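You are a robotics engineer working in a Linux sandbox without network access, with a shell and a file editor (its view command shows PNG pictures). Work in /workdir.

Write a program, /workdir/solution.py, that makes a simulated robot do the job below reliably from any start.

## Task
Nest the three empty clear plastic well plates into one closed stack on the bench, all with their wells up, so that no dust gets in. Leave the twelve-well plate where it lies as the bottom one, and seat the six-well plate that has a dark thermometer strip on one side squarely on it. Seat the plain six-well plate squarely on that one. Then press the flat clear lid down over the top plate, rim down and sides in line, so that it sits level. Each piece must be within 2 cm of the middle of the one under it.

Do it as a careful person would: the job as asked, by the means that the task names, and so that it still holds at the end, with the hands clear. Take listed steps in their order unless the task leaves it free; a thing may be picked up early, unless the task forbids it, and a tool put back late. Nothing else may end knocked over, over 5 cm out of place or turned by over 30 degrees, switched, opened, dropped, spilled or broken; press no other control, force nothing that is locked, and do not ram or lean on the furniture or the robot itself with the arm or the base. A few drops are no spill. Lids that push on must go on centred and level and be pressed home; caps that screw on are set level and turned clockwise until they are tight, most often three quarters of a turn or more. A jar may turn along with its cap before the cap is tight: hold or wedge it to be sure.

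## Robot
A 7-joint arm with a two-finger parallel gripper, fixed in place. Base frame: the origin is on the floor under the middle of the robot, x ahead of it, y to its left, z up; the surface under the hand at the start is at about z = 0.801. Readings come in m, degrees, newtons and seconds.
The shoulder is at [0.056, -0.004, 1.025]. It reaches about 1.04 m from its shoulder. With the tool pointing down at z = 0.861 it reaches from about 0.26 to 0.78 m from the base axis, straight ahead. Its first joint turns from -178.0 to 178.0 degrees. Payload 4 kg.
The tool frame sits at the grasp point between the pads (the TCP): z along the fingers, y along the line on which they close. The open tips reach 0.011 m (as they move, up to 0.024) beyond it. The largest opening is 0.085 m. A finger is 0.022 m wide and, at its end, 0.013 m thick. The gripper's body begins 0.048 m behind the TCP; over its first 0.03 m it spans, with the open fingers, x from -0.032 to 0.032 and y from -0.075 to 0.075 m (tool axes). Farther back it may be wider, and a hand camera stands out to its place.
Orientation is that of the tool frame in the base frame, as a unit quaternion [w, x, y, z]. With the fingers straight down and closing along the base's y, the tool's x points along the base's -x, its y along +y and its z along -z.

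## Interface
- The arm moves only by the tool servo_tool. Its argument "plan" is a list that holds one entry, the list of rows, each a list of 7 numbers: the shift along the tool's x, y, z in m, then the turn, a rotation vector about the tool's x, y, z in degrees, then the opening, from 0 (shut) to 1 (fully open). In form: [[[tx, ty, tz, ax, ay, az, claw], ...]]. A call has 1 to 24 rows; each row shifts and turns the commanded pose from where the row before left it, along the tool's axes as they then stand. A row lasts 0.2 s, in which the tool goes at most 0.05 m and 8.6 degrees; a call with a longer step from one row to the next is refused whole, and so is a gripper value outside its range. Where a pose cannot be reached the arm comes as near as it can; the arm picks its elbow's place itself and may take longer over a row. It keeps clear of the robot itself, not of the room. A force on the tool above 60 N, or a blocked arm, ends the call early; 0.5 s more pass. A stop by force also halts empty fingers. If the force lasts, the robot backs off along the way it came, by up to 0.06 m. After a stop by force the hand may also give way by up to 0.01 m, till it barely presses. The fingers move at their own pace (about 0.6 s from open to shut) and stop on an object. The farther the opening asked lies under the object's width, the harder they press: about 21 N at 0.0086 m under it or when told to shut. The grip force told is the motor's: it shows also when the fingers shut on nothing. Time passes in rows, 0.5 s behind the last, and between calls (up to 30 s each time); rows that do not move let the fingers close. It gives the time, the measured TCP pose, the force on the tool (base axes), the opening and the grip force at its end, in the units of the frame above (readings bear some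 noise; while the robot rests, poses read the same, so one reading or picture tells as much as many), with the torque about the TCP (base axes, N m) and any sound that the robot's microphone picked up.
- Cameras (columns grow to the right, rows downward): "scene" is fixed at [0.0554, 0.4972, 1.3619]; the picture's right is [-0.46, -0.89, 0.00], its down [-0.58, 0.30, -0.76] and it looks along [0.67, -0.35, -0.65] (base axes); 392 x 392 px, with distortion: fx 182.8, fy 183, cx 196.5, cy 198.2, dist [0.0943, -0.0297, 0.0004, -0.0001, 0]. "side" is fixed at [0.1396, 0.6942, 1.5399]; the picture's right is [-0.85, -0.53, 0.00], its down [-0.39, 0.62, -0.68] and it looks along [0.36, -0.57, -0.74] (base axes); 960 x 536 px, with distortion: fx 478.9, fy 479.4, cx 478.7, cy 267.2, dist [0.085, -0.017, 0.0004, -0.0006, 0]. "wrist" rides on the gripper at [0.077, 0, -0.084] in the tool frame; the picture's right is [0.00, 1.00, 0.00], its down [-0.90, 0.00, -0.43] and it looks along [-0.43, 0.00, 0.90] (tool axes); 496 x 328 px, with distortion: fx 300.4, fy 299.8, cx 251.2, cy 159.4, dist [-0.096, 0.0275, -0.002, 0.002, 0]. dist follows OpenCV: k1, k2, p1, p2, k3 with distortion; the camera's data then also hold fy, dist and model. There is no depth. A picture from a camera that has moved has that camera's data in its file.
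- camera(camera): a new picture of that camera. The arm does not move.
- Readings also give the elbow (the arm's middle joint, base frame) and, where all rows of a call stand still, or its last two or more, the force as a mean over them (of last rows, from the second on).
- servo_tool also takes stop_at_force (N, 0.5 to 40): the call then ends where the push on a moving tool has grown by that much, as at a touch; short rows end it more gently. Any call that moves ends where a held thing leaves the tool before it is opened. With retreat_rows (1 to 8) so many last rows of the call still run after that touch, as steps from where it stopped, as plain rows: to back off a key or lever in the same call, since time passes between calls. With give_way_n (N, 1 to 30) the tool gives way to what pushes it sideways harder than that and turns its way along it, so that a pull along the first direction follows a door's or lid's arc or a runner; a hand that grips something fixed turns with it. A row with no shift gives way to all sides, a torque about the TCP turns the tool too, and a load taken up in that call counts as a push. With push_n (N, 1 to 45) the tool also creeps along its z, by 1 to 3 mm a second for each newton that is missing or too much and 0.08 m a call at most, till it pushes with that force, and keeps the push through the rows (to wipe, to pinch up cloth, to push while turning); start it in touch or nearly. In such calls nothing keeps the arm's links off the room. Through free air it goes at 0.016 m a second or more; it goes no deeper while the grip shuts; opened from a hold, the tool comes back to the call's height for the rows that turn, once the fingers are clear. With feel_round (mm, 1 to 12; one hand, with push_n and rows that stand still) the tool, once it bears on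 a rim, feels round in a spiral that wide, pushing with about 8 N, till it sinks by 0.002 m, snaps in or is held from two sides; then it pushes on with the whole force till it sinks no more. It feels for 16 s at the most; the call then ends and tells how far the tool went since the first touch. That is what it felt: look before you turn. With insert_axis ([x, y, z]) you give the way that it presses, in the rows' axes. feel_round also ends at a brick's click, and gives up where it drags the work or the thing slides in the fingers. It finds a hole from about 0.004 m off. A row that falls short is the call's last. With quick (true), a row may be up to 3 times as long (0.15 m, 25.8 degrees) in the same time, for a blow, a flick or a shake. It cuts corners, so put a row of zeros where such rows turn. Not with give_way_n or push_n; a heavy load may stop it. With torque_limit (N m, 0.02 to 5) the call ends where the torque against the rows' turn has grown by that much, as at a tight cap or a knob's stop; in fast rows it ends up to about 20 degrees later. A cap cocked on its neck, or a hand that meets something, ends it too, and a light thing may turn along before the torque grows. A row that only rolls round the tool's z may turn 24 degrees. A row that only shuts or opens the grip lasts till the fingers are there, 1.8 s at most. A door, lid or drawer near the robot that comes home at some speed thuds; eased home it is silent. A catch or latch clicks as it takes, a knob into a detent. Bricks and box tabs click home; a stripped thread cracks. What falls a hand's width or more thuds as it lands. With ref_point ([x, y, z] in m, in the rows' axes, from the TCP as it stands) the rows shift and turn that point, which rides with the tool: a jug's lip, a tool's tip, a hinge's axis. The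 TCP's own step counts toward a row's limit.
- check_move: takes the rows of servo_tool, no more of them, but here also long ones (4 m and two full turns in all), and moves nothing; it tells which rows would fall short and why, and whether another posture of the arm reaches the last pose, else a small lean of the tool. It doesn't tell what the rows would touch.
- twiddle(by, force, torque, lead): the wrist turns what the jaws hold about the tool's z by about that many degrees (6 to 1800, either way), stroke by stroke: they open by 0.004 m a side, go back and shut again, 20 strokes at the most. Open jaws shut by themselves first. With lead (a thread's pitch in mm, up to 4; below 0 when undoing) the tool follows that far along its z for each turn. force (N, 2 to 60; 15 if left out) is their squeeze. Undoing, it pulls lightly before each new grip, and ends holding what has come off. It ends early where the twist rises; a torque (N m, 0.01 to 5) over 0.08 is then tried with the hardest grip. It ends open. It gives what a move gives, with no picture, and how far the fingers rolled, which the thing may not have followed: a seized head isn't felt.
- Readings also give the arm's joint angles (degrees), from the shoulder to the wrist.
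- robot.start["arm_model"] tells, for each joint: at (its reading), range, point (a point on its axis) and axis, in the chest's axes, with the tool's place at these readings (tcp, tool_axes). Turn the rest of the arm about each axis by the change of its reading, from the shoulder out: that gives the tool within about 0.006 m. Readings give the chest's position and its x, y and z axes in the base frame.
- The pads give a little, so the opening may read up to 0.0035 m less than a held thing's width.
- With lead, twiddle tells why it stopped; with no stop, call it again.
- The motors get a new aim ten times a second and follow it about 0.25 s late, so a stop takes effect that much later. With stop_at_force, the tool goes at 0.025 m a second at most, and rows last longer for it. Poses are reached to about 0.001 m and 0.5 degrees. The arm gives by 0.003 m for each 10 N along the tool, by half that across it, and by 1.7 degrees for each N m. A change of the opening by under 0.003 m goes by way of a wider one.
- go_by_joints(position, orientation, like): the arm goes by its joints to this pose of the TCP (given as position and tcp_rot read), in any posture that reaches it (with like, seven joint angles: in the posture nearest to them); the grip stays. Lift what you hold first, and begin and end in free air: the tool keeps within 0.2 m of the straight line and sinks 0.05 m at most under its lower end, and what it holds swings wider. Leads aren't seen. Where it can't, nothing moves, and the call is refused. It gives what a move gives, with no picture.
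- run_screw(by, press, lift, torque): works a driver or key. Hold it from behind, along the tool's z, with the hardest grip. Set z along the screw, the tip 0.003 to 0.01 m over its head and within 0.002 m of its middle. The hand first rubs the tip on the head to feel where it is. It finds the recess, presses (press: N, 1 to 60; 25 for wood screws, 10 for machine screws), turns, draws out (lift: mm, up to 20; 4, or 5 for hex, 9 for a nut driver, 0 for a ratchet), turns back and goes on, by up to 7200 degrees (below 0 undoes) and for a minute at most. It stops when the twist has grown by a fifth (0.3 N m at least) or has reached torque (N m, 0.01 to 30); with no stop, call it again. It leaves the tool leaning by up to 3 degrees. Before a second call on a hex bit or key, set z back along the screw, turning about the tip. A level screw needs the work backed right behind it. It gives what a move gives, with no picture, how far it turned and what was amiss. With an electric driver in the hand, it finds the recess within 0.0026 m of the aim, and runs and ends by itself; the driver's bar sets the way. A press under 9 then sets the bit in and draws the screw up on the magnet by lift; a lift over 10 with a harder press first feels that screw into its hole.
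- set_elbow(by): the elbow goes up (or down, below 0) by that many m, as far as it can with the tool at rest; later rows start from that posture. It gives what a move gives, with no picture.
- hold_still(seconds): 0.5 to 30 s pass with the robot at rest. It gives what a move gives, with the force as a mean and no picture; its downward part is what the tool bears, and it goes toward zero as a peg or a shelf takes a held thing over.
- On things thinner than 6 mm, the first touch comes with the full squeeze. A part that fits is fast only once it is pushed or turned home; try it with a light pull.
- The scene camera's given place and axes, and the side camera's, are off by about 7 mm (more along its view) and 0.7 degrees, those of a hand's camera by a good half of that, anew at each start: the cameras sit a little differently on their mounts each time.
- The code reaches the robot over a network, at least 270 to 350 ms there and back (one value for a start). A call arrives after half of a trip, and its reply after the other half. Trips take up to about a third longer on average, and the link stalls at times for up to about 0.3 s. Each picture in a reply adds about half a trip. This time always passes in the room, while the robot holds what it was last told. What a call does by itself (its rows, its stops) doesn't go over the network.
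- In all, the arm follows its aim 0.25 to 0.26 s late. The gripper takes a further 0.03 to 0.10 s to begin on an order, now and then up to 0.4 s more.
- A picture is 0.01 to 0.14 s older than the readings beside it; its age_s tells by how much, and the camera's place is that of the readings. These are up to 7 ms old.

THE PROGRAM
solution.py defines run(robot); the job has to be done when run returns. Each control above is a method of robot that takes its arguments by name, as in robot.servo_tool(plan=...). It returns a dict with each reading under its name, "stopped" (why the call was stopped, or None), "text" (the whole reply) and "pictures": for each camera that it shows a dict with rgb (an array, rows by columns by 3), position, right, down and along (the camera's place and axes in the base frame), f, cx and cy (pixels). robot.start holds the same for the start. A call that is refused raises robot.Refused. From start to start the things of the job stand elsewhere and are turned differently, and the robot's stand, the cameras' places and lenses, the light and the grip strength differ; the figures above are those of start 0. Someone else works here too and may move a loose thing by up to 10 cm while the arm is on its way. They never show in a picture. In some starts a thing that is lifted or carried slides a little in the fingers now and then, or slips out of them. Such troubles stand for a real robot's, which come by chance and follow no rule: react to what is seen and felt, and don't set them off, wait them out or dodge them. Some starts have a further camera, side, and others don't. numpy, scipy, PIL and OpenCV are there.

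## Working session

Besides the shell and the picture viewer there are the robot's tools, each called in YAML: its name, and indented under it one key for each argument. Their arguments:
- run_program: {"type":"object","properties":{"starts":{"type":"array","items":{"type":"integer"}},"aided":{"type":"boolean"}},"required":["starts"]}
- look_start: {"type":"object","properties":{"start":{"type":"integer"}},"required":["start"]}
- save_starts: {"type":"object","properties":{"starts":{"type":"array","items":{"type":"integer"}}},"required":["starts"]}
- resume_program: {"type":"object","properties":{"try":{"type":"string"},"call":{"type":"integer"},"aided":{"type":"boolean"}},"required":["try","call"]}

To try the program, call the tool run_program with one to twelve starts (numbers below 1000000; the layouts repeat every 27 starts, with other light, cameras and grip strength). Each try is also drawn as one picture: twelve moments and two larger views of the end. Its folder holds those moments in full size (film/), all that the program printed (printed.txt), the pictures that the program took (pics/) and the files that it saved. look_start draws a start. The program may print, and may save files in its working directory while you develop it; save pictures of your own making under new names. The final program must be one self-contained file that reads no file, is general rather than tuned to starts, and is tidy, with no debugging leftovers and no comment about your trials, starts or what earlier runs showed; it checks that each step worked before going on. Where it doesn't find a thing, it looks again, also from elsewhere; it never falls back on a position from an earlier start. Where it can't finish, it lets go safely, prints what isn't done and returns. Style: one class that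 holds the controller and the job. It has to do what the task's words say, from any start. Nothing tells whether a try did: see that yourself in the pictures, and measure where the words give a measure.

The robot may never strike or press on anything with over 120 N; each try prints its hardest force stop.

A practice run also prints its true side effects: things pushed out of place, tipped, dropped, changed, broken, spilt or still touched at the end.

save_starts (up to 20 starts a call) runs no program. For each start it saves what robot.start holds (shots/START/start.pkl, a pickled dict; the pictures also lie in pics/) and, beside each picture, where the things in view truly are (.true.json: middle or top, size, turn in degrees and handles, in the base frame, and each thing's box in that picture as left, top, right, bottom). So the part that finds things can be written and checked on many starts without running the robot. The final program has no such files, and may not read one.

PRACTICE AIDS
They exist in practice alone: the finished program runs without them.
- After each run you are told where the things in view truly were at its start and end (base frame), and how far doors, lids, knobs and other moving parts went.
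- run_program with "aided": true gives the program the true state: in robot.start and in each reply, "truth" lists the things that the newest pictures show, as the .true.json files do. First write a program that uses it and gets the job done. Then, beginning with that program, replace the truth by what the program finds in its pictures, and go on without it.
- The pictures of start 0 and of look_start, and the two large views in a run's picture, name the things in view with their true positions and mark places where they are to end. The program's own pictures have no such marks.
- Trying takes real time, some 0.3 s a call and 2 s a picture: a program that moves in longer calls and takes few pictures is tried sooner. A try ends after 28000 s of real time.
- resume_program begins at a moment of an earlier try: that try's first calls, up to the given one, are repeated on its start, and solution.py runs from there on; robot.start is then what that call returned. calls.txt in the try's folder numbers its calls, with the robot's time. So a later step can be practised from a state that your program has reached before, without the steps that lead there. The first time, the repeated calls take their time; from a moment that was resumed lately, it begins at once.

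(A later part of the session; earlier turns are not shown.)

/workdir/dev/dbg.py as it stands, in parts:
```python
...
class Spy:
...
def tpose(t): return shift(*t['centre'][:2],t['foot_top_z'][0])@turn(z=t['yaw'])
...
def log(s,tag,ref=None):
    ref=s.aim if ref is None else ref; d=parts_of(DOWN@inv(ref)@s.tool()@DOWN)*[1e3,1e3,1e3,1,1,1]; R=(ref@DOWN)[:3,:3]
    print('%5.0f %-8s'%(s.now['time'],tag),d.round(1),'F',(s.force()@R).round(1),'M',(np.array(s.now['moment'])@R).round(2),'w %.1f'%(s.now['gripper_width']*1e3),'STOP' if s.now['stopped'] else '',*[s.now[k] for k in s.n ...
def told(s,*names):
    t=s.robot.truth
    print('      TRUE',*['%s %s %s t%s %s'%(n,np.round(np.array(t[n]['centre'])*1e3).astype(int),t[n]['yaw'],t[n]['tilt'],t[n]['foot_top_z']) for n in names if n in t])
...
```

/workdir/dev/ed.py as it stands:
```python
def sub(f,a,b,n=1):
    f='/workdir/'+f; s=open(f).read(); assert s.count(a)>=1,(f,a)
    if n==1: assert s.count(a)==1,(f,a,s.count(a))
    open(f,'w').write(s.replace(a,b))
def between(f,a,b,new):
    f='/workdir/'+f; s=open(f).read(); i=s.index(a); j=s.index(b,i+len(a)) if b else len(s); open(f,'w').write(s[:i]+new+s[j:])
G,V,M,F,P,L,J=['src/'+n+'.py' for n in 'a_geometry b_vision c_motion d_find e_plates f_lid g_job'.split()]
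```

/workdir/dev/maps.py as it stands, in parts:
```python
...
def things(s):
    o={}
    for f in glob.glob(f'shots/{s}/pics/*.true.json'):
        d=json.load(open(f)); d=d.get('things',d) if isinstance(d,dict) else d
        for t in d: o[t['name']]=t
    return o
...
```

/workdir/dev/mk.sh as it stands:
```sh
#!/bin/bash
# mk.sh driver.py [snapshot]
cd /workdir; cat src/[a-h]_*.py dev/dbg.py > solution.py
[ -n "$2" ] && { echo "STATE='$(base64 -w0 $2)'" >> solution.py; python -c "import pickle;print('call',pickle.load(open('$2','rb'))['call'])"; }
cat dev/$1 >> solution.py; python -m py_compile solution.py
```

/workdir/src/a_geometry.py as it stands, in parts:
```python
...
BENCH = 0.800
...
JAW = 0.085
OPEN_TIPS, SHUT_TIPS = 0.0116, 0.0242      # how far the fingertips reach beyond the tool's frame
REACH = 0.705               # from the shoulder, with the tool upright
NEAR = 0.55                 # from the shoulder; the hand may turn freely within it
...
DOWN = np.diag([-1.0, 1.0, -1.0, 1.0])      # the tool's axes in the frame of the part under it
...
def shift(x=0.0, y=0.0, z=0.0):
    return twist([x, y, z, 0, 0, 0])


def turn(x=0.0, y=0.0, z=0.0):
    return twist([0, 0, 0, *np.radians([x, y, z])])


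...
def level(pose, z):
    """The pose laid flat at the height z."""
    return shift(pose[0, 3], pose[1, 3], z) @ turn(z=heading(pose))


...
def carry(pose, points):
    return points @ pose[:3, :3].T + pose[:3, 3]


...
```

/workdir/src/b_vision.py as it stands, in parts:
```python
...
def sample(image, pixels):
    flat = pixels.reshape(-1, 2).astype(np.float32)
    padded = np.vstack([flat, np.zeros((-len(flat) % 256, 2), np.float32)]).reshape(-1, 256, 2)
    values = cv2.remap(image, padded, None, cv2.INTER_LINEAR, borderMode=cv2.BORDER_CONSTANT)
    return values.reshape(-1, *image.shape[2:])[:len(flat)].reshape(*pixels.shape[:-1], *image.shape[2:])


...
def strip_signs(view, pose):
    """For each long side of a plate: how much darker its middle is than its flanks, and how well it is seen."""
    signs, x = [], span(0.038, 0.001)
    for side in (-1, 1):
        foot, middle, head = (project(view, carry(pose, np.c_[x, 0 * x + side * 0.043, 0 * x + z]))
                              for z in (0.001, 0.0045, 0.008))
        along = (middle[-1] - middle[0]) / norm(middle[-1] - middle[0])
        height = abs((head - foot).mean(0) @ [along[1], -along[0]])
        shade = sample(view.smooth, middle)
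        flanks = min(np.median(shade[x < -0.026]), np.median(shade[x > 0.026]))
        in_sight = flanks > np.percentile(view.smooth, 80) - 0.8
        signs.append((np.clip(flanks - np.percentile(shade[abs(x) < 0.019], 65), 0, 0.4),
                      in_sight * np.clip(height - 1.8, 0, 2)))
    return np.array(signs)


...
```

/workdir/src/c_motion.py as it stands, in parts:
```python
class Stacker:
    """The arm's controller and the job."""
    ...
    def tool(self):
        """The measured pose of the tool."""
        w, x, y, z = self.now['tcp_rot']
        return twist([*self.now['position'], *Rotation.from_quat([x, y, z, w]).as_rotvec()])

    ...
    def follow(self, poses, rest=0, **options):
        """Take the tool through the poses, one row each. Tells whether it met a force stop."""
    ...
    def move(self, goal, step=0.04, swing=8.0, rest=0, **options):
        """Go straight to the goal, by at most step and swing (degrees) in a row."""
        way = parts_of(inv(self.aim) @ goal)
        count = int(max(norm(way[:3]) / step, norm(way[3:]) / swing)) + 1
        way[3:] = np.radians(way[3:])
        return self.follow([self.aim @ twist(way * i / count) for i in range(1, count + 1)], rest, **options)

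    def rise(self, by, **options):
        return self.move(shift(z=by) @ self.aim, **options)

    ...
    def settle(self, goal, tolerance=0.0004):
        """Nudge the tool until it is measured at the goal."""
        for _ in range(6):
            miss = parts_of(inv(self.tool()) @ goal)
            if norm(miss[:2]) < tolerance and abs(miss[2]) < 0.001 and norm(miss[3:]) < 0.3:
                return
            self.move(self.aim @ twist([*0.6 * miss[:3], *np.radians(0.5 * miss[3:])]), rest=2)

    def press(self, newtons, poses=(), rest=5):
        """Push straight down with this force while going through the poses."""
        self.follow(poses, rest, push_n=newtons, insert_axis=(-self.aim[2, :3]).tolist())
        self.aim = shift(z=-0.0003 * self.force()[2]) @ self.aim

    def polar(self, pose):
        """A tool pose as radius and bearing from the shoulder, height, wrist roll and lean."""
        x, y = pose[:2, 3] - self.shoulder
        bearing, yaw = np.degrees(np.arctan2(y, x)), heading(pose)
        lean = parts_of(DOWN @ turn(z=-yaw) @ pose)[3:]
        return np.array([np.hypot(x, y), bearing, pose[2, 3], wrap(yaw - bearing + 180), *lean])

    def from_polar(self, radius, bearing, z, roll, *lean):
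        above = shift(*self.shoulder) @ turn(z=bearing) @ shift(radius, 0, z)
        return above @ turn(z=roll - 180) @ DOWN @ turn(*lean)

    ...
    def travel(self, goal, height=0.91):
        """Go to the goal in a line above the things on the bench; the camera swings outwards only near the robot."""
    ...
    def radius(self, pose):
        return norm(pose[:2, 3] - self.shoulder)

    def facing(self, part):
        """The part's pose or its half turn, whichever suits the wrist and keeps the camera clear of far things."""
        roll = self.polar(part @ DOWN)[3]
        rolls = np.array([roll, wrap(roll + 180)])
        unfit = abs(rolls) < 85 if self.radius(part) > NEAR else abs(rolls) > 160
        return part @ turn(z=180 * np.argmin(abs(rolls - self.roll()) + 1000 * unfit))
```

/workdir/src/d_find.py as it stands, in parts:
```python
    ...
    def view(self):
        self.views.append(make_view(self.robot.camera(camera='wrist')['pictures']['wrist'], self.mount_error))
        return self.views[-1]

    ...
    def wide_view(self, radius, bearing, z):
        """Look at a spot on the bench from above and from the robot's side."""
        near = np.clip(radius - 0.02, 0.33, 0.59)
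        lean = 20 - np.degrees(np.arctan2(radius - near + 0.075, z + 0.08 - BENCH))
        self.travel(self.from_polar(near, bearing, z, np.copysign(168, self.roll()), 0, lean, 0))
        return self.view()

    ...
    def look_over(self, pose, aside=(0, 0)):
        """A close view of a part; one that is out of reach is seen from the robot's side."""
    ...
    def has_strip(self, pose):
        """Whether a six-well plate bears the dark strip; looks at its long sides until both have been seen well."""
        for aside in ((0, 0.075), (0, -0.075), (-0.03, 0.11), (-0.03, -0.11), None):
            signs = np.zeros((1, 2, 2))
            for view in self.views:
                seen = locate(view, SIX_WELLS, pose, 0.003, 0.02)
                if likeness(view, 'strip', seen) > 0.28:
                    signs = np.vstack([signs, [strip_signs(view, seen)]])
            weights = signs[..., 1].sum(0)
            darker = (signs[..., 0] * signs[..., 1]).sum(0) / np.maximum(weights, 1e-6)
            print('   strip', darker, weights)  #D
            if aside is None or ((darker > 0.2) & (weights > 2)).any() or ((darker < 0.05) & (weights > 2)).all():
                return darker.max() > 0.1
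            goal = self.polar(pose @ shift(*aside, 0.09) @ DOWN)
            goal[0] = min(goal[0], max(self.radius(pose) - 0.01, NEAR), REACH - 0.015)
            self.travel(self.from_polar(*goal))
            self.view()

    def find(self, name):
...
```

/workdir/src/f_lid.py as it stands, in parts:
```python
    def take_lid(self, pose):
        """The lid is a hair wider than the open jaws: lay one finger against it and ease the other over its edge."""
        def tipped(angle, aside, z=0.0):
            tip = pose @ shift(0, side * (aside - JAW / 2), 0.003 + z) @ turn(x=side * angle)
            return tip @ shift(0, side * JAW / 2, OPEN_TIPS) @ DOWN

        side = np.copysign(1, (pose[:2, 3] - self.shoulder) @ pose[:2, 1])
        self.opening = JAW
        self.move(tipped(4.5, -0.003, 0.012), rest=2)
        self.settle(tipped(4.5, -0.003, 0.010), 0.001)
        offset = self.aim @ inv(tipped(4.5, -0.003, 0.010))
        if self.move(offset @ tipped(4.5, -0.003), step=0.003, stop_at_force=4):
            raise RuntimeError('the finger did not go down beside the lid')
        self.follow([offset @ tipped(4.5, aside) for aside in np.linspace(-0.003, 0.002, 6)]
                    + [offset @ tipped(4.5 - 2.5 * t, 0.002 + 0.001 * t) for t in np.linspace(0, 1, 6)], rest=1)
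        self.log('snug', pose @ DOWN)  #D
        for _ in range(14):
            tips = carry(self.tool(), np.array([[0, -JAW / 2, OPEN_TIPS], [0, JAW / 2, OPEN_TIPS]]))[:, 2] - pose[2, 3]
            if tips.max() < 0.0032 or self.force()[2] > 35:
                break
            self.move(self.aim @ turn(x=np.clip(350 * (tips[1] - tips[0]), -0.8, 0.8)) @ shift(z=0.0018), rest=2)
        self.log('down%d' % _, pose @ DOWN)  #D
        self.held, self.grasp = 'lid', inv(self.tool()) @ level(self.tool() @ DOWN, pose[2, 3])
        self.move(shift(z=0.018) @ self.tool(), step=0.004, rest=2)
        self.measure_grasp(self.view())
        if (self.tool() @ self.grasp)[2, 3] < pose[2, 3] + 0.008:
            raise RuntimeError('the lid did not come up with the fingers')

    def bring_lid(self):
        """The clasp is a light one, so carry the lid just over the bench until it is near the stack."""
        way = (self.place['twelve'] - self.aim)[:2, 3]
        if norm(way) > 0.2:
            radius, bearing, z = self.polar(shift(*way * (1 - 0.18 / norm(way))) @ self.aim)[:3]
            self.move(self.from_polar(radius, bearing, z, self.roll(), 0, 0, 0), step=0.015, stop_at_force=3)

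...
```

View /workdir/v/m.png

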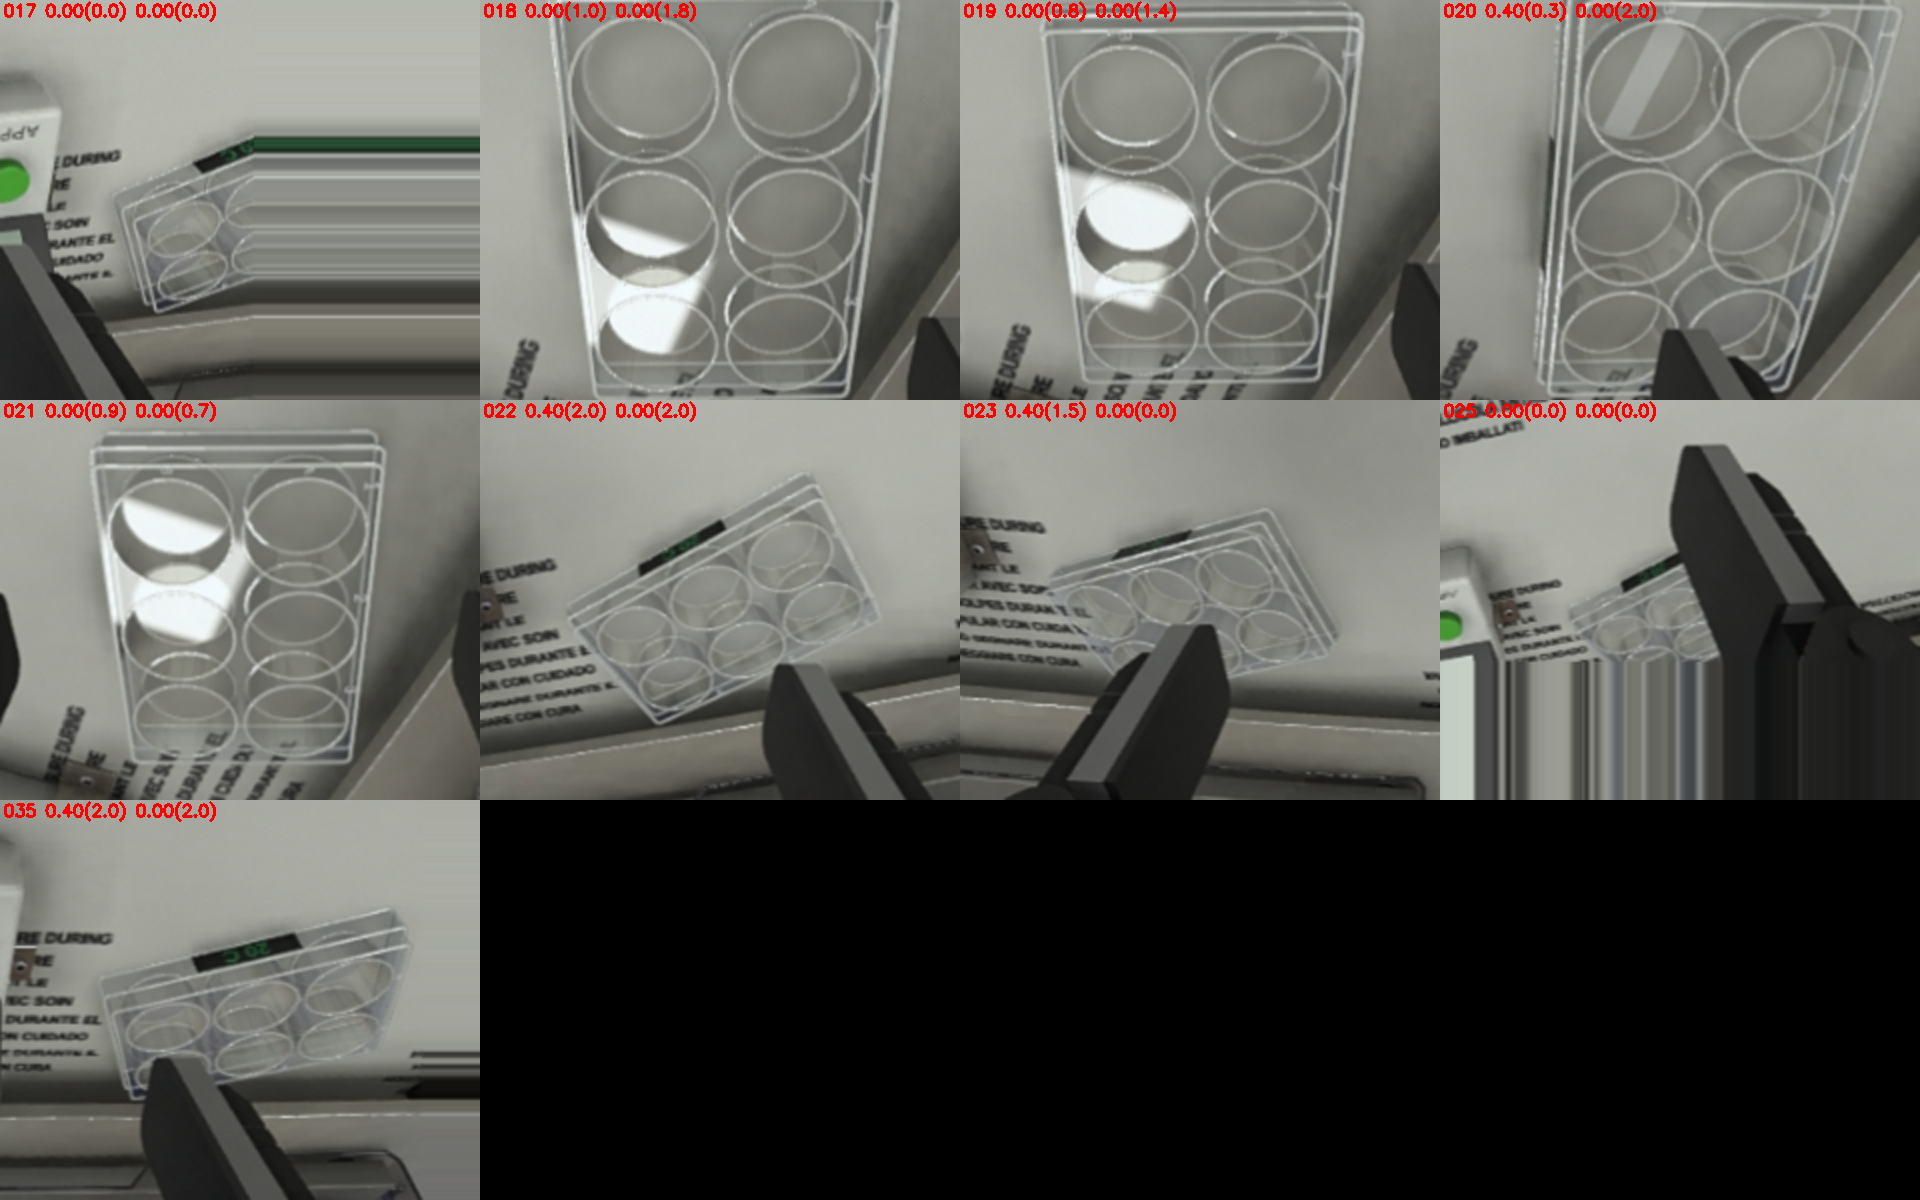

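```bash
cd /workdir; python - <<'E'
exec(open('dev/ed.py').read())
sub(V,'''        in_sight = flanks > np.percentile(view.smooth, 80) - 0.8
        signs.append((np.clip(flanks - np.percentile(shade[abs(x) < 0.019], 65), 0, 0.4),
                      in_sight * np.clip(height - 1.8, 0, 2)))
''','''        middle, bench = np.percentile(shade[abs(x) < 0.019], 65), np.percentile(view.smooth, 80)
        in_sight = flanks > bench - 0.8 and middle < bench + 0.15       # neither behind a finger nor in glare
        signs.append((np.clip(flanks - middle, 0, 0.4), in_sight * np.clip(height - 1.8, 0, 2)))
''')
sub(V,"foot, middle, head = (","foot, band, head = (")
sub(V,"along = (middle[-1] - middle[0]) / norm(middle[-1] - middle[0])","along = (band[-1] - band[0]) / norm(band[-1] - band[0])")
sub(V,"shade = sample(view.smooth, middle)","shade = sample(view.smooth, band)")
sub(F,"for aside in ((0, 0.075), (0, -0.075), (-0.03, 0.11), (-0.03, -0.11), None):","for aside in (0.075, -0.075, 0.12, -0.12, None):")
sub(F,'''            goal = self.polar(pose @ shift(*aside, 0.09) @ DOWN)
            goal[0] = min(goal[0], max(self.radius(pose) - 0.01, NEAR), REACH - 0.015)
            self.travel(self.from_polar(*goal))
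            self.view()
''','''            goal = self.polar(pose @ shift(0, aside, 0.09) @ DOWN)
            goal[0] = min(goal[0], max(self.radius(pose) - 0.01, NEAR), REACH - 0.015)
            if abs(aside) > 0.1:
                self.wide_view(*goal[:2], 0.97)
            else:
                self.travel(self.from_polar(*goal))
                self.view()
''')
between(L,"    def take_lid(","    def bring_lid(",'''    def take_lid(self, pose):
        """The lid is a hair wider than the open jaws. One fingertip is drawn over the bench against it, which
        springs the jaws a little, while the other comes down over its far edge."""
        def tipped(angle, aside, z=0.0):
            tip = pose @ shift(0, side * (aside - JAW / 2), z) @ turn(x=side * angle)
            return tip @ shift(0, side * JAW / 2, OPEN_TIPS) @ DOWN

        side = np.copysign(1, (pose[:2, 3] - self.shoulder) @ pose[:2, 1])
        self.opening = JAW
        self.move(tipped(8, -0.003, 0.016), rest=2)
        self.settle(tipped(8, -0.003, 0.014), 0.001)
        self.rise(-0.016, step=0.003, stop_at_force=3)
        self.log('touch', tipped(8, -0.003))  #D
        if (self.tool() - tipped(8, -0.003))[2, 3] > 0.004:
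            raise RuntimeError('the finger did not go down beside the lid')
        self.press(PUSH)
        self.log('press', tipped(8, -0.003))  #D
        offset = self.aim @ inv(tipped(8, -0.003))
        self.follow([offset @ tipped(8, aside) for aside in np.linspace(-0.003, 0.005, 8)], rest=1)
        self.log('snug', tipped(8, 0))  #D
        self.follow([offset @ tipped(8 - 4 * t, 0.005 + 0.002 * t) for t in np.linspace(0, 1, 8)], rest=1)
        self.log('half', tipped(4, 0))  #D
        self.follow([offset @ tipped(4 - 4 * t, 0.007) for t in np.linspace(0, 1, 8)], rest=1)
        self.log('down', tipped(0, 0))  #D
        self.held, self.grasp = 'lid', inv(self.tool()) @ level(self.tool() @ DOWN, pose[2, 3])
        self.move(level(self.tool(), self.tool()[2, 3] + 0.018) @ DOWN, step=0.004, rest=2)
        self.log('up')  #D
        if not self.clasping():
            raise RuntimeError('the lid did not come up with the fingers')

    def clasping(self):
        return self.now['gripper_width'] > JAW + 0.00055

''')
E
cat > dev/g5.py <<'E'
PUSH=10
def run(robot):
    s=Stacker(Spy(robot)); t=s.robot.truth
    if 'lid' not in t:
        for k in range(13):
            s.wide_view(*next(s.stations))
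            if 'lid' in t: break
    s.look_over(s.facing(level(tpose(t['lid']),BENCH)))
    pose=s.facing(level(tpose(t['lid']),BENCH)); print('r',s.radius(pose))
    try: s.take_lid(pose)
    except RuntimeError as e: print(e)
    s.view(); s.told('lid')
E
dev/mk.sh g5.py; python - <<'E'
import sys; sys.path.insert(0,'/workdir/dev')
from maps import *
for s in range(27):
    T=things(s); c=T['well plate lid']['centre']; print(s,'%.2f'%np.hypot(c[0]-.056,c[1]),end='; ')
E
```

```text
0 0.60; 1 0.42; 2 0.65; 3 0.71; 4 0.64; 5 0.62; 6 0.69; 7 0.49; 8 0.72; 9 0.59; 10 0.67; 11 0.41; 12 0.42; 13 0.66; 14 0.77; 15 0.57; 16 0.61; 17 0.56; 18 0.63; 19 0.62; 20 0.75; 21 0.72; 22 0.70; 23 0.69; 24 0.67; 25 0.64; 26 0.65; 
```

run_program:
  starts: [0,4,7]
  aided: true

```text
start 0: the program ran to its end; ended at 32 s after 13 calls; force stops 0; side effects: none; picture: runs/028_start0/film.png
truly, at the start (base frame, m): six-well plate with thermometer strip middle [0.417, 0.5, 0.81], turned 92.0 degrees; twelve-well plate middle [0.484, 0.226, 0.81], turned 149.0 degrees; six-well plate middle [0.656, 0.168, 0.81], turned 51.0 degrees; well plate lid middle [0.645, -0.124, 0.805], turned -145.0 degrees; labeller power switch middle [0.586, 0.302, 0.839], turned to 60.0 degrees (shut 0.0, open 60.0); reset button middle [0.56, 0.328, 0.834], slid to -0.0 (shut 0.0, open 0.004); feed button middle [0.534, 0.355, 0.834], slid to -0.0 (shut 0.0, open 0.004); read button middle [0.873, -0.049, 0.814], slid to -0.0 (shut 0.0, open 0.004); apply button middle [0.507, 0.381, 0.834], slid to -0.0 (shut 0.0, open 0.004)
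truly, at the end (base frame, m): six-well plate with thermometer strip middle [0.417, 0.5, 0.81], turned 92.0 degrees; twelve-well plate middle [0.484, 0.226, 0.81], turned 149.0 degrees; six-well plate middle [0.656, 0.168, 0.81], turned 51.0 degrees; well plate lid middle [0.648, -0.13, 0.805], turned -145.0 degrees; read button middle [0.873, -0.049, 0.814], slid to -0.0 (shut 0.0, open 0.004); reagent reservoir middle [0.993, -0.117, 0.815], turned -49.0 degrees; shaker power switch middle [0.994, 0.1, 0.861], turned to -0.0 degrees (shut 0.0, open 60.0); lab beaker middle [0.94, 0.184, 0.847], turned -45.0 degrees; labeller power switch middle [0.586, 0.302, 0.839], turned to 60.0 degrees (shut 0.0, open 60.0); wash bottle middle [1.102, -0.063, 0.905], turned 155.0 degrees
truly, parts that move: labeller power switch turns from 0 (shut) to 60 (open) degrees: 60 at the start, 60 to 60 on the way, 60 at the end; reset button slides from 0 (shut) to 4 (open) mm: -0 at the start, -0 to -0 on the way, -0 at the end; feed button slides from 0 (shut) to 4 (open) mm: -0 at the start, -0 to -0 on the way, -0 at the end; read button slides from 0 (shut) to 4 (open) mm: -0 at the start, -0 to -0 on the way, -0 at the end; apply button slides from 0 (shut) to 4 (open) mm: -0 at the start, -0 to -0 on the way, -0 at the end; shaker power switch turns from 0 (shut) to 60 (open) degrees: -0 at the start, -0 to -0 on the way, -0 at the end
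r 0.6007278668415508
   19 touch    [-0.4  0.4  1.5 -0.1 -0.2  0. ] F [ 0.8 -0.6  0.4] M [ 0.03  0.01 -0.01] w 85.2 STOP
   20 press    [-0.1  1.1  0.7  0.4 -0.   0.2] F [-1.9  0.4  8.3] M [0.49 0.03 0.05] w 85.7 
   23 snug     [ 1.2 -1.   0.4  0.7 -0.1  0.3] F [-1.9  3.8 12.6] M [0.67 0.02 0.1 ] w 85.7 
   26 half     [ 1.9 -4.9  0.3 -0.1 -0.3  0.2] F [-0.3  3.2 10.8] M [ 0.25  0.03 -0.06] w 85.7 
   28 down     [ 2.1 -7.1  4.  -1.6 -0.4  0.1] F [-1.2  3.3 12.6] M [-0.49  0.07  0.  ] w 85.7 
   31 up       [ 0.1 -0.1 -4.2 -0.3  0.2 -0.4] F [ 0.2 -0.5 -0. ] M [-0.01 -0.01 -0.  ] w 85.4 
the lid did not come up with the fingers
      TRUE lid [ 648 -130  805] -145.0 t0 [0.8, 0.81]

start 4: the program ran to its end; ended at 22 s after 11 calls; force stops 0; side effects: none; picture: runs/028_start4/film.png
truly, at the start (base frame, m): six-well plate with thermometer strip middle [0.464, 0.432, 0.81], turned 118.0 degrees; twelve-well plate middle [0.484, 0.058, 0.81], turned 131.0 degrees; six-well plate middle [0.671, 0.089, 0.81], turned -127.0 degrees; well plate lid middle [0.677, -0.161, 0.805], turned 5.0 degrees
truly, at the end (base frame, m): six-well plate with thermometer strip middle [0.464, 0.432, 0.81], turned 118.0 degrees; twelve-well plate middle [0.484, 0.058, 0.81], turned 131.0 degrees; six-well plate middle [0.671, 0.089, 0.81], turned -127.0 degrees; well plate lid middle [0.677, -0.168, 0.805], turned 5.0 degrees; read button middle [0.908, -0.155, 0.814], slid to -0.0 (shut 0.0, open 0.004); reagent reservoir middle [1.029, -0.222, 0.815], turned -49.0 degrees; labeller power switch middle [0.621, 0.196, 0.839], turned to 60.0 degrees (shut 0.0, open 60.0); lab beaker middle [0.976, 0.078, 0.847], turned -45.0 degrees; shaker power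 switch middle [1.03, -0.005, 0.861], turned to -0.0 degrees (shut 0.0, open 60.0); reset button middle [0.595, 0.222, 0.834], slid to -0.0 (shut 0.0, open 0.004); feed button middle [0.569, 0.249, 0.834], slid to -0.0 (shut 0.0, open 0.004); shaker speed dial middle [1.11, -0.086, 0.861], turned to 0.0 degrees (shut 0.0, open 300.0); wash bottle middle [1.138, -0.169, 0.905], turned 155.0 degrees
truly, parts that move: read button slides from 0 (shut) to 4 (open) mm: -0 at the start, -0 to -0 on the way, -0 at the end; labeller power switch turns from 0 (shut) to 60 (open) degrees: 60 at the start, 60 to 60 on the way, 60 at the end; shaker power switch turns from 0 (shut) to 60 (open) degrees: -0 at the start, -0 to -0 on the way, -0 at the end; reset button slides from 0 (shut) to 4 (open) mm: -0 at the start, -0 to -0 on the way, -0 at the end; feed button slides from 0 (shut) to 4 (open) mm: -0 at the start, -0 to -0 on the way, -0 at the end; shaker speed dial turns from 0 (shut) to 300 (open) degrees: 0 at the start, 0 to 0 on the way, 0 at the end; apply button slides from 0 (shut) to 4 (open) mm: -0 at the start, -0 to -0 on the way, -0 at the end
r 0.638015148722975
    9 touch    [-0.1  0.9  1.3  0.1 -0.1 -0.1] F [0.1 0.6 2.1] M [0.05 0.01 0.02] w 85.0 STOP
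   11 press    [ 0.5  2.8  0.1  0.9 -0.3  0.3] F [-2.8  0.2  8. ] M [0.52 0.11 0.1 ] w 86.3 
   13 snug     [ 2.2  1.4  0.3  1.3 -0.3  0.5] F [-3.   4.1 13.3] M [0.66 0.09 0.1 ] w 85.4 
   16 half     [ 3.2 -3.9  0.6 -0.2 -0.5  0.3] F [-1.4  3.  12.2] M [0.05 0.11 0.05] w 85.4 
   19 down     [ 3.4 -6.   5.4 -1.3 -0.7  0.2] F [-1.7  0.8 16. ] M [-0.63  0.11 -0.06] w 85.4 
   21 up       [-0.5 -1.4 -4.4 -0.6  0.1 -0.2] F [ 0.2 -0.   0.2] M [ 0.01  0.01 -0.02] w 85.0 
the lid did not come up with the fingers
      TRUE lid [ 677 -168  805] 5.0 t0 [0.8, 0.81]

start 7: the program ran to its end; ended at 23 s after 11 calls; force stops 0; side effects: none; picture: runs/028_start7/film.png
truly, at the start (base frame, m): six-well plate with thermometer strip middle [0.482, 0.474, 0.81], turned 92.0 degrees; twelve-well plate middle [0.346, 0.287, 0.81], turned 6.0 degrees; six-well plate middle [0.721, 0.153, 0.81], turned 28.0 degrees; well plate lid middle [0.53, 0.113, 0.805], turned -64.0 degrees; apply button middle [0.613, 0.346, 0.834], slid to -0.0 (shut 0.0, open 0.004); feed button middle [0.639, 0.32, 0.834], slid to -0.0 (shut 0.0, open 0.004); reset button middle [0.666, 0.293, 0.834], slid to -0.0 (shut 0.0, open 0.004); labeller power switch middle [0.692, 0.267, 0.839], turned to 60.0 degrees (shut 0.0, open 60.0)
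truly, at the end (base frame, m): six-well plate with thermometer strip middle [0.482, 0.474, 0.81], turned 92.0 degrees; twelve-well plate middle [0.346, 0.287, 0.81], turned 6.0 degrees; six-well plate middle [0.721, 0.153, 0.81], turned 28.0 degrees; well plate lid middle [0.538, 0.117, 0.805], turned -64.0 degrees; labeller power switch middle [0.692, 0.267, 0.839], turned to 60.0 degrees (shut 0.0, open 60.0); reset button middle [0.666, 0.293, 0.834], slid to -0.0 (shut 0.0, open 0.004); feed button middle [0.639, 0.32, 0.834], slid to -0.0 (shut 0.0, open 0.004); apply button middle [0.613, 0.346, 0.834], slid to -0.0 (shut 0.0, open 0.004)
truly, parts that move: apply button slides from 0 (shut) to 4 (open) mm: -0 at the start, -0 to -0 on the way, -0 at the end; feed button slides from 0 (shut) to 4 (open) mm: -0 at the start, -0 to -0 on the way, -0 at the end; reset button slides from 0 (shut) to 4 (open) mm: -0 at the start, -0 to -0 on the way, -0 at the end; labeller power switch turns from 0 (shut) to 60 (open) degrees: 60 at the start, 60 to 60 on the way, 60 at the end
r 0.48652646382288395
    9 touch    [ 0.9  0.9  1.  -0.2  0.1 -0. ] F [-0.2  0.6  0.6] M [-0.04  0.    0.05] w 85.4 STOP
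   11 press    [ 0.9  1.   0.4 -0.7 -0.  -0. ] F [-0.5 -0.7  9.2] M [-0.51 -0.02 -0.02] w 85.9 
   14 snug     [ 1.3  1.9 -0.4 -1.4 -0.  -0.1] F [-0.7 -4.7 13.2] M [-0.73 -0.   -0.04] w 85.9 
   16 half     [ 0.6  8.   0.2  0.2 -0.1 -0.1] F [ 0.1 -2.4 11.8] M [-0.21  0.05  0.02] w 85.9 
   19 down     [ 1.1  9.5  5.   1.6 -0.2  0.1] F [-1.2 -3.8 15.9] M [0.59 0.05 0.  ] w 85.9 
   22 up       [-0.8 -0.9 -2.9  0.6 -0.1 -0. ] F [-0.1  0.   0. ] M [-0.03  0.    0.02] w 85.3 
the lid did not come up with the fingers
      TRUE lid [538 117 805] -64.0 t0 [0.8, 0.81]
```

```bash
cd /workdir; cat > dev/g5.py <<'E'
def trial(self,pose,ang=2.5,pitch=0,push=(10,15,20),drag=0.008):
    def tipped(angle, aside, z=0.0):
        tip = pose @ shift(0, side * (aside - JAW / 2), 0.003 + z+0.011*np.sin(np.radians(pitch))) @ turn(x=side * angle)@turn(y=pitch)
        return tip @ shift(0, side * JAW / 2, OPEN_TIPS) @ DOWN
    def tips():
        t=carry(self.tool(), np.array([[0, -JAW / 2, OPEN_TIPS], [0, JAW / 2, OPEN_TIPS]]))[:, 2] - pose[2, 3]
        return t[::int(side)]
    def log(tag): print('%-6s'%tag,'tips',(tips()*1e3).round(1),end=' '); self.log('',tipped(0,0))
    side = np.copysign(1, (pose[:2, 3] - self.shoulder) @ pose[:2, 1])
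    self.opening = JAW
    self.move(tipped(4.5, -0.003, 0.012), rest=2)
    self.settle(tipped(4.5, -0.003, 0.010), 0.001)
    offset = self.aim @ inv(tipped(4.5, -0.003, 0.010))
    if self.move(offset @ tipped(4.5, -0.003), step=0.003, stop_at_force=4): raise RuntimeError('not down')
    self.follow([offset @ tipped(4.5, aside) for aside in np.linspace(-0.003, 0.002, 6)]
                + [offset @ tipped(4.5 - (4.5-ang) * t, 0.002 + 0.001 * t) for t in np.linspace(0, 1, 6)], rest=1)
    log('snug')
    way=side*pose[:3,1]
    for f in push:
        self.press(f); log('p%d'%f)
        if tips().max()<0.0065: break
        self.press(f,[shift(*way*d)@self.aim for d in np.linspace(0,drag,12)],rest=2); log('d%d'%f)
        if tips().max()<0.0065: break
    ok=tips().max()<0.0065
    self.move(level(self.tool(), self.tool()[2, 3] + 0.018) @ DOWN, step=0.004, rest=2); log('up')
    return ok
def run(robot):
    s=Stacker(Spy(robot)); t=s.robot.truth
    if 'lid' not in t:
        for k in range(13):
            s.wide_view(*next(s.stations))
            if 'lid' in t: break
    for kw in (dict(),dict(pitch=10)):
        s.look_over(s.facing(level(tpose(t['lid']),BENCH)))
        pose=s.facing(level(tpose(t['lid']),BENCH))
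        ok=trial(s,pose,**kw)
        s.view(); s.told('lid')
        if ok: break
E
dev/mk.sh g5.py
```

```text
(no output)
```

run_program:
  starts: [0,4,7]
  aided: true

```text
start 0: the program ran to its end; ended at 30 s after 12 calls; force stops 0; side effects: none; picture: runs/029_start0/film.png
truly, at the start (base frame, m): six-well plate with thermometer strip middle [0.417, 0.5, 0.81], turned 92.0 degrees; twelve-well plate middle [0.484, 0.226, 0.81], turned 149.0 degrees; six-well plate middle [0.656, 0.168, 0.81], turned 51.0 degrees; well plate lid middle [0.645, -0.124, 0.805], turned -145.0 degrees; labeller power switch middle [0.586, 0.302, 0.839], turned to 60.0 degrees (shut 0.0, open 60.0); reset button middle [0.56, 0.328, 0.834], slid to -0.0 (shut 0.0, open 0.004); feed button middle [0.534, 0.355, 0.834], slid to -0.0 (shut 0.0, open 0.004); read button middle [0.873, -0.049, 0.814], slid to -0.0 (shut 0.0, open 0.004); apply button middle [0.507, 0.381, 0.834], slid to -0.0 (shut 0.0, open 0.004)
truly, at the end (base frame, m): six-well plate with thermometer strip middle [0.417, 0.5, 0.81], turned 92.0 degrees; twelve-well plate middle [0.484, 0.226, 0.81], turned 149.0 degrees; six-well plate middle [0.656, 0.168, 0.81], turned 51.0 degrees; well plate lid middle [0.651, -0.134, 0.805], turned -145.0 degrees; read button middle [0.873, -0.049, 0.814], slid to -0.0 (shut 0.0, open 0.004); reagent reservoir middle [0.993, -0.117, 0.815], turned -49.0 degrees; shaker power switch middle [0.994, 0.1, 0.861], turned to -0.0 degrees (shut 0.0, open 60.0); lab beaker middle [0.94, 0.184, 0.847], turned -45.0 degrees; labeller power switch middle [0.586, 0.302, 0.839], turned to 60.0 degrees (shut 0.0, open 60.0); wash bottle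 middle [1.102, -0.063, 0.905], turned 155.0 degrees
truly, parts that move: labeller power switch turns from 0 (shut) to 60 (open) degrees: 60 at the start, 60 to 60 on the way, 60 at the end; reset button slides from 0 (shut) to 4 (open) mm: -0 at the start, -0 to -0 on the way, -0 at the end; feed button slides from 0 (shut) to 4 (open) mm: -0 at the start, -0 to -0 on the way, -0 at the end; read button slides from 0 (shut) to 4 (open) mm: -0 at the start, -0 to -0 on the way, -0 at the end; apply button slides from 0 (shut) to 4 (open) mm: -0 at the start, -0 to -0 on the way, -0 at the end; shaker power switch turns from 0 (shut) to 60 (open) degrees: -0 at the start, -0 to -0 on the way, -0 at the end; shaker speed dial turns from 0 (shut) to 300 (open) degrees: 0 at the start, 0 to 0 on the way, 0 at the end
snug   tips [3.8 7.9]    21          [-0.1 -2.4  2.8 -2.8  0.   0.1] F [-0.2 -0.1 -0.8] M [-0.   -0.02  0.02] w 85.2 
p10    tips [2.1 6.7]    23          [ 1.  -4.   1.4 -3.1  0.  -0.1] F [-1.5  1.6  8.1] M [-0.2  -0.03 -0.04] w 85.6 
d10    tips [1.8 6.5]    27          [  2.9 -10.5   1.1  -3.2  -0.1   0.1] F [-0.5  3.  10.6] M [-0.28  0.05 -0.02] w 85.6 
up     tips [18.2 17.6]    29          [  0.6 -10.2  14.9   0.4   0.    0.3] F [-0.   0.2  0.1] M [-0.01  0.02 -0.03] w 85.3 
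      TRUE lid [ 651 -134  805] -145.0 t0 [0.8, 0.81]

start 4: the program crashed; ended at 13 s after 8 calls; force stops 0; side effects: plate lid is still touched; picture: runs/029_start4/film.png
truly, at the start (base frame, m): six-well plate with thermometer strip middle [0.464, 0.432, 0.81], turned 118.0 degrees; twelve-well plate middle [0.484, 0.058, 0.81], turned 131.0 degrees; six-well plate middle [0.671, 0.089, 0.81], turned -127.0 degrees; well plate lid middle [0.677, -0.161, 0.805], turned 5.0 degrees
truly, at the end (base frame, m): six-well plate with thermometer strip middle [0.464, 0.432, 0.81], turned 118.0 degrees; twelve-well plate middle [0.484, 0.058, 0.81], turned 131.0 degrees; six-well plate middle [0.671, 0.089, 0.81], turned -127.0 degrees; well plate lid middle [0.654, -0.094, 0.805], turned 31.0 degrees; read button middle [0.908, -0.155, 0.814], slid to -0.0 (shut 0.0, open 0.004); labeller power switch middle [0.621, 0.196, 0.839], turned to 60.0 degrees (shut 0.0, open 60.0); reagent reservoir middle [1.029, -0.222, 0.815], turned -49.0 degrees; lab beaker middle [0.976, 0.078, 0.847], turned -45.0 degrees; shaker power switch middle [1.03, -0.005, 0.861], turned to -0.0 degrees (shut 0.0, open 60.0); reset button middle [0.595, 0.222, 0.834], slid to -0.0 (shut 0.0, open 0.004); feed button middle [0.569, 0.249, 0.834], slid to -0.0 (shut 0.0, open 0.004); shaker speed dial middle [1.11, -0.086, 0.861], turned to 0.0 degrees (shut 0.0, open 300.0); wash bottle middle [1.138, -0.169, 0.905], turned 155.0 degrees
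truly, parts that move: read button slides from 0 (shut) to 4 (open) mm: -0 at the start, -0 to -0 on the way, -0 at the end; labeller power switch turns from 0 (shut) to 60 (open) degrees: 60 at the start, 60 to 60 on the way, 60 at the end; shaker power switch turns from 0 (shut) to 60 (open) degrees: -0 at the start, -0 to -0 on the way, -0 at the end; reset button slides from 0 (shut) to 4 (open) mm: -0 at the start, -0 to -0 on the way, -0 at the end; feed button slides from 0 (shut) to 4 (open) mm: -0 at the start, -0 to -0 on the way, -0 at the end; shaker speed dial turns from 0 (shut) to 300 (open) degrees: 0 at the start, 0 to 0 on the way, 0 at the end
Traceback (most recent call last):
  File "solution.py", line 1107, in run
    ok=trial(s,pose,**kw)
  File "solution.py", line 1085, in trial
    if self.move(offset @ tipped(4.5, -0.003), step=0.003, stop_at_force=4): raise RuntimeError('not down')
                                                                             ^^^^^^^^^^^^^^^^^^^^^^^^^^^^^^
RuntimeError: not down

start 7: the program crashed; ended at 15 s after 9 calls; force stops 0; side effects: plate lid is still touched; picture: runs/029_start7/film.png
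truly, at the start (base frame, m): six-well plate with thermometer strip middle [0.482, 0.474, 0.81], turned 92.0 degrees; twelve-well plate middle [0.346, 0.287, 0.81], turned 6.0 degrees; six-well plate middle [0.721, 0.153, 0.81], turned 28.0 degrees; well plate lid middle [0.53, 0.113, 0.805], turned -64.0 degrees; apply button middle [0.613, 0.346, 0.834], slid to -0.0 (shut 0.0, open 0.004); feed button middle [0.639, 0.32, 0.834], slid to -0.0 (shut 0.0, open 0.004); reset button middle [0.666, 0.293, 0.834], slid to -0.0 (shut 0.0, open 0.004); labeller power switch middle [0.692, 0.267, 0.839], turned to 60.0 degrees (shut 0.0, open 60.0)
truly, at the end (base frame, m): six-well plate with thermometer strip middle [0.482, 0.474, 0.81], turned 92.0 degrees; twelve-well plate middle [0.346, 0.287, 0.81], turned 6.0 degrees; six-well plate middle [0.721, 0.153, 0.81], turned 28.0 degrees; well plate lid middle [0.463, 0.105, 0.805], turned -76.0 degrees; labeller power switch middle [0.692, 0.267, 0.839], turned to 60.0 degrees (shut 0.0, open 60.0); reset button middle [0.666, 0.293, 0.834], slid to -0.0 (shut 0.0, open 0.004); feed button middle [0.639, 0.32, 0.834], slid to -0.0 (shut 0.0, open 0.004); apply button middle [0.613, 0.346, 0.834], slid to -0.0 (shut 0.0, open 0.004)
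truly, parts that move: apply button slides from 0 (shut) to 4 (open) mm: -0 at the start, -0 to -0 on the way, -0 at the end; feed button slides from 0 (shut) to 4 (open) mm: -0 at the start, -0 to -0 on the way, -0 at the end; reset button slides from 0 (shut) to 4 (open) mm: -0 at the start, -0 to -0 on the way, -0 at the end; labeller power switch turns from 0 (shut) to 60 (open) degrees: 60 at the start, 60 to 60 on the way, 60 at the end
Traceback (most recent call last):
  File "solution.py", line 1107, in run
    ok=trial(s,pose,**kw)
  File "solution.py", line 1085, in trial
    if self.move(offset @ tipped(4.5, -0.003), step=0.003, stop_at_force=4): raise RuntimeError('not down')
                                                                             ^^^^^^^^^^^^^^^^^^^^^^^^^^^^^^
RuntimeError: not down
```

```bash
cd /workdir; python - <<'E'
exec(open('dev/ed.py').read())
sub('dev/g5.py','0.0065','0.0048',0)
between('dev/g5.py',"    for kw in",None,'''    todo=[dict(),dict(pitch=10)]
    while todo:
        s.look_over(s.facing(level(tpose(t['lid']),BENCH)))
        pose=s.facing(level(tpose(t['lid']),BENCH))
        try: ok=trial(s,pose,**todo[0])
        except RuntimeError as e: print(e); s.aim=s.tool(); s.rise(.06); s.view(); continue
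        s.view(); s.told('lid'); todo.pop(0)
        if ok: break
''')
E
dev/mk.sh g5.py
```

```text
(no output)
```

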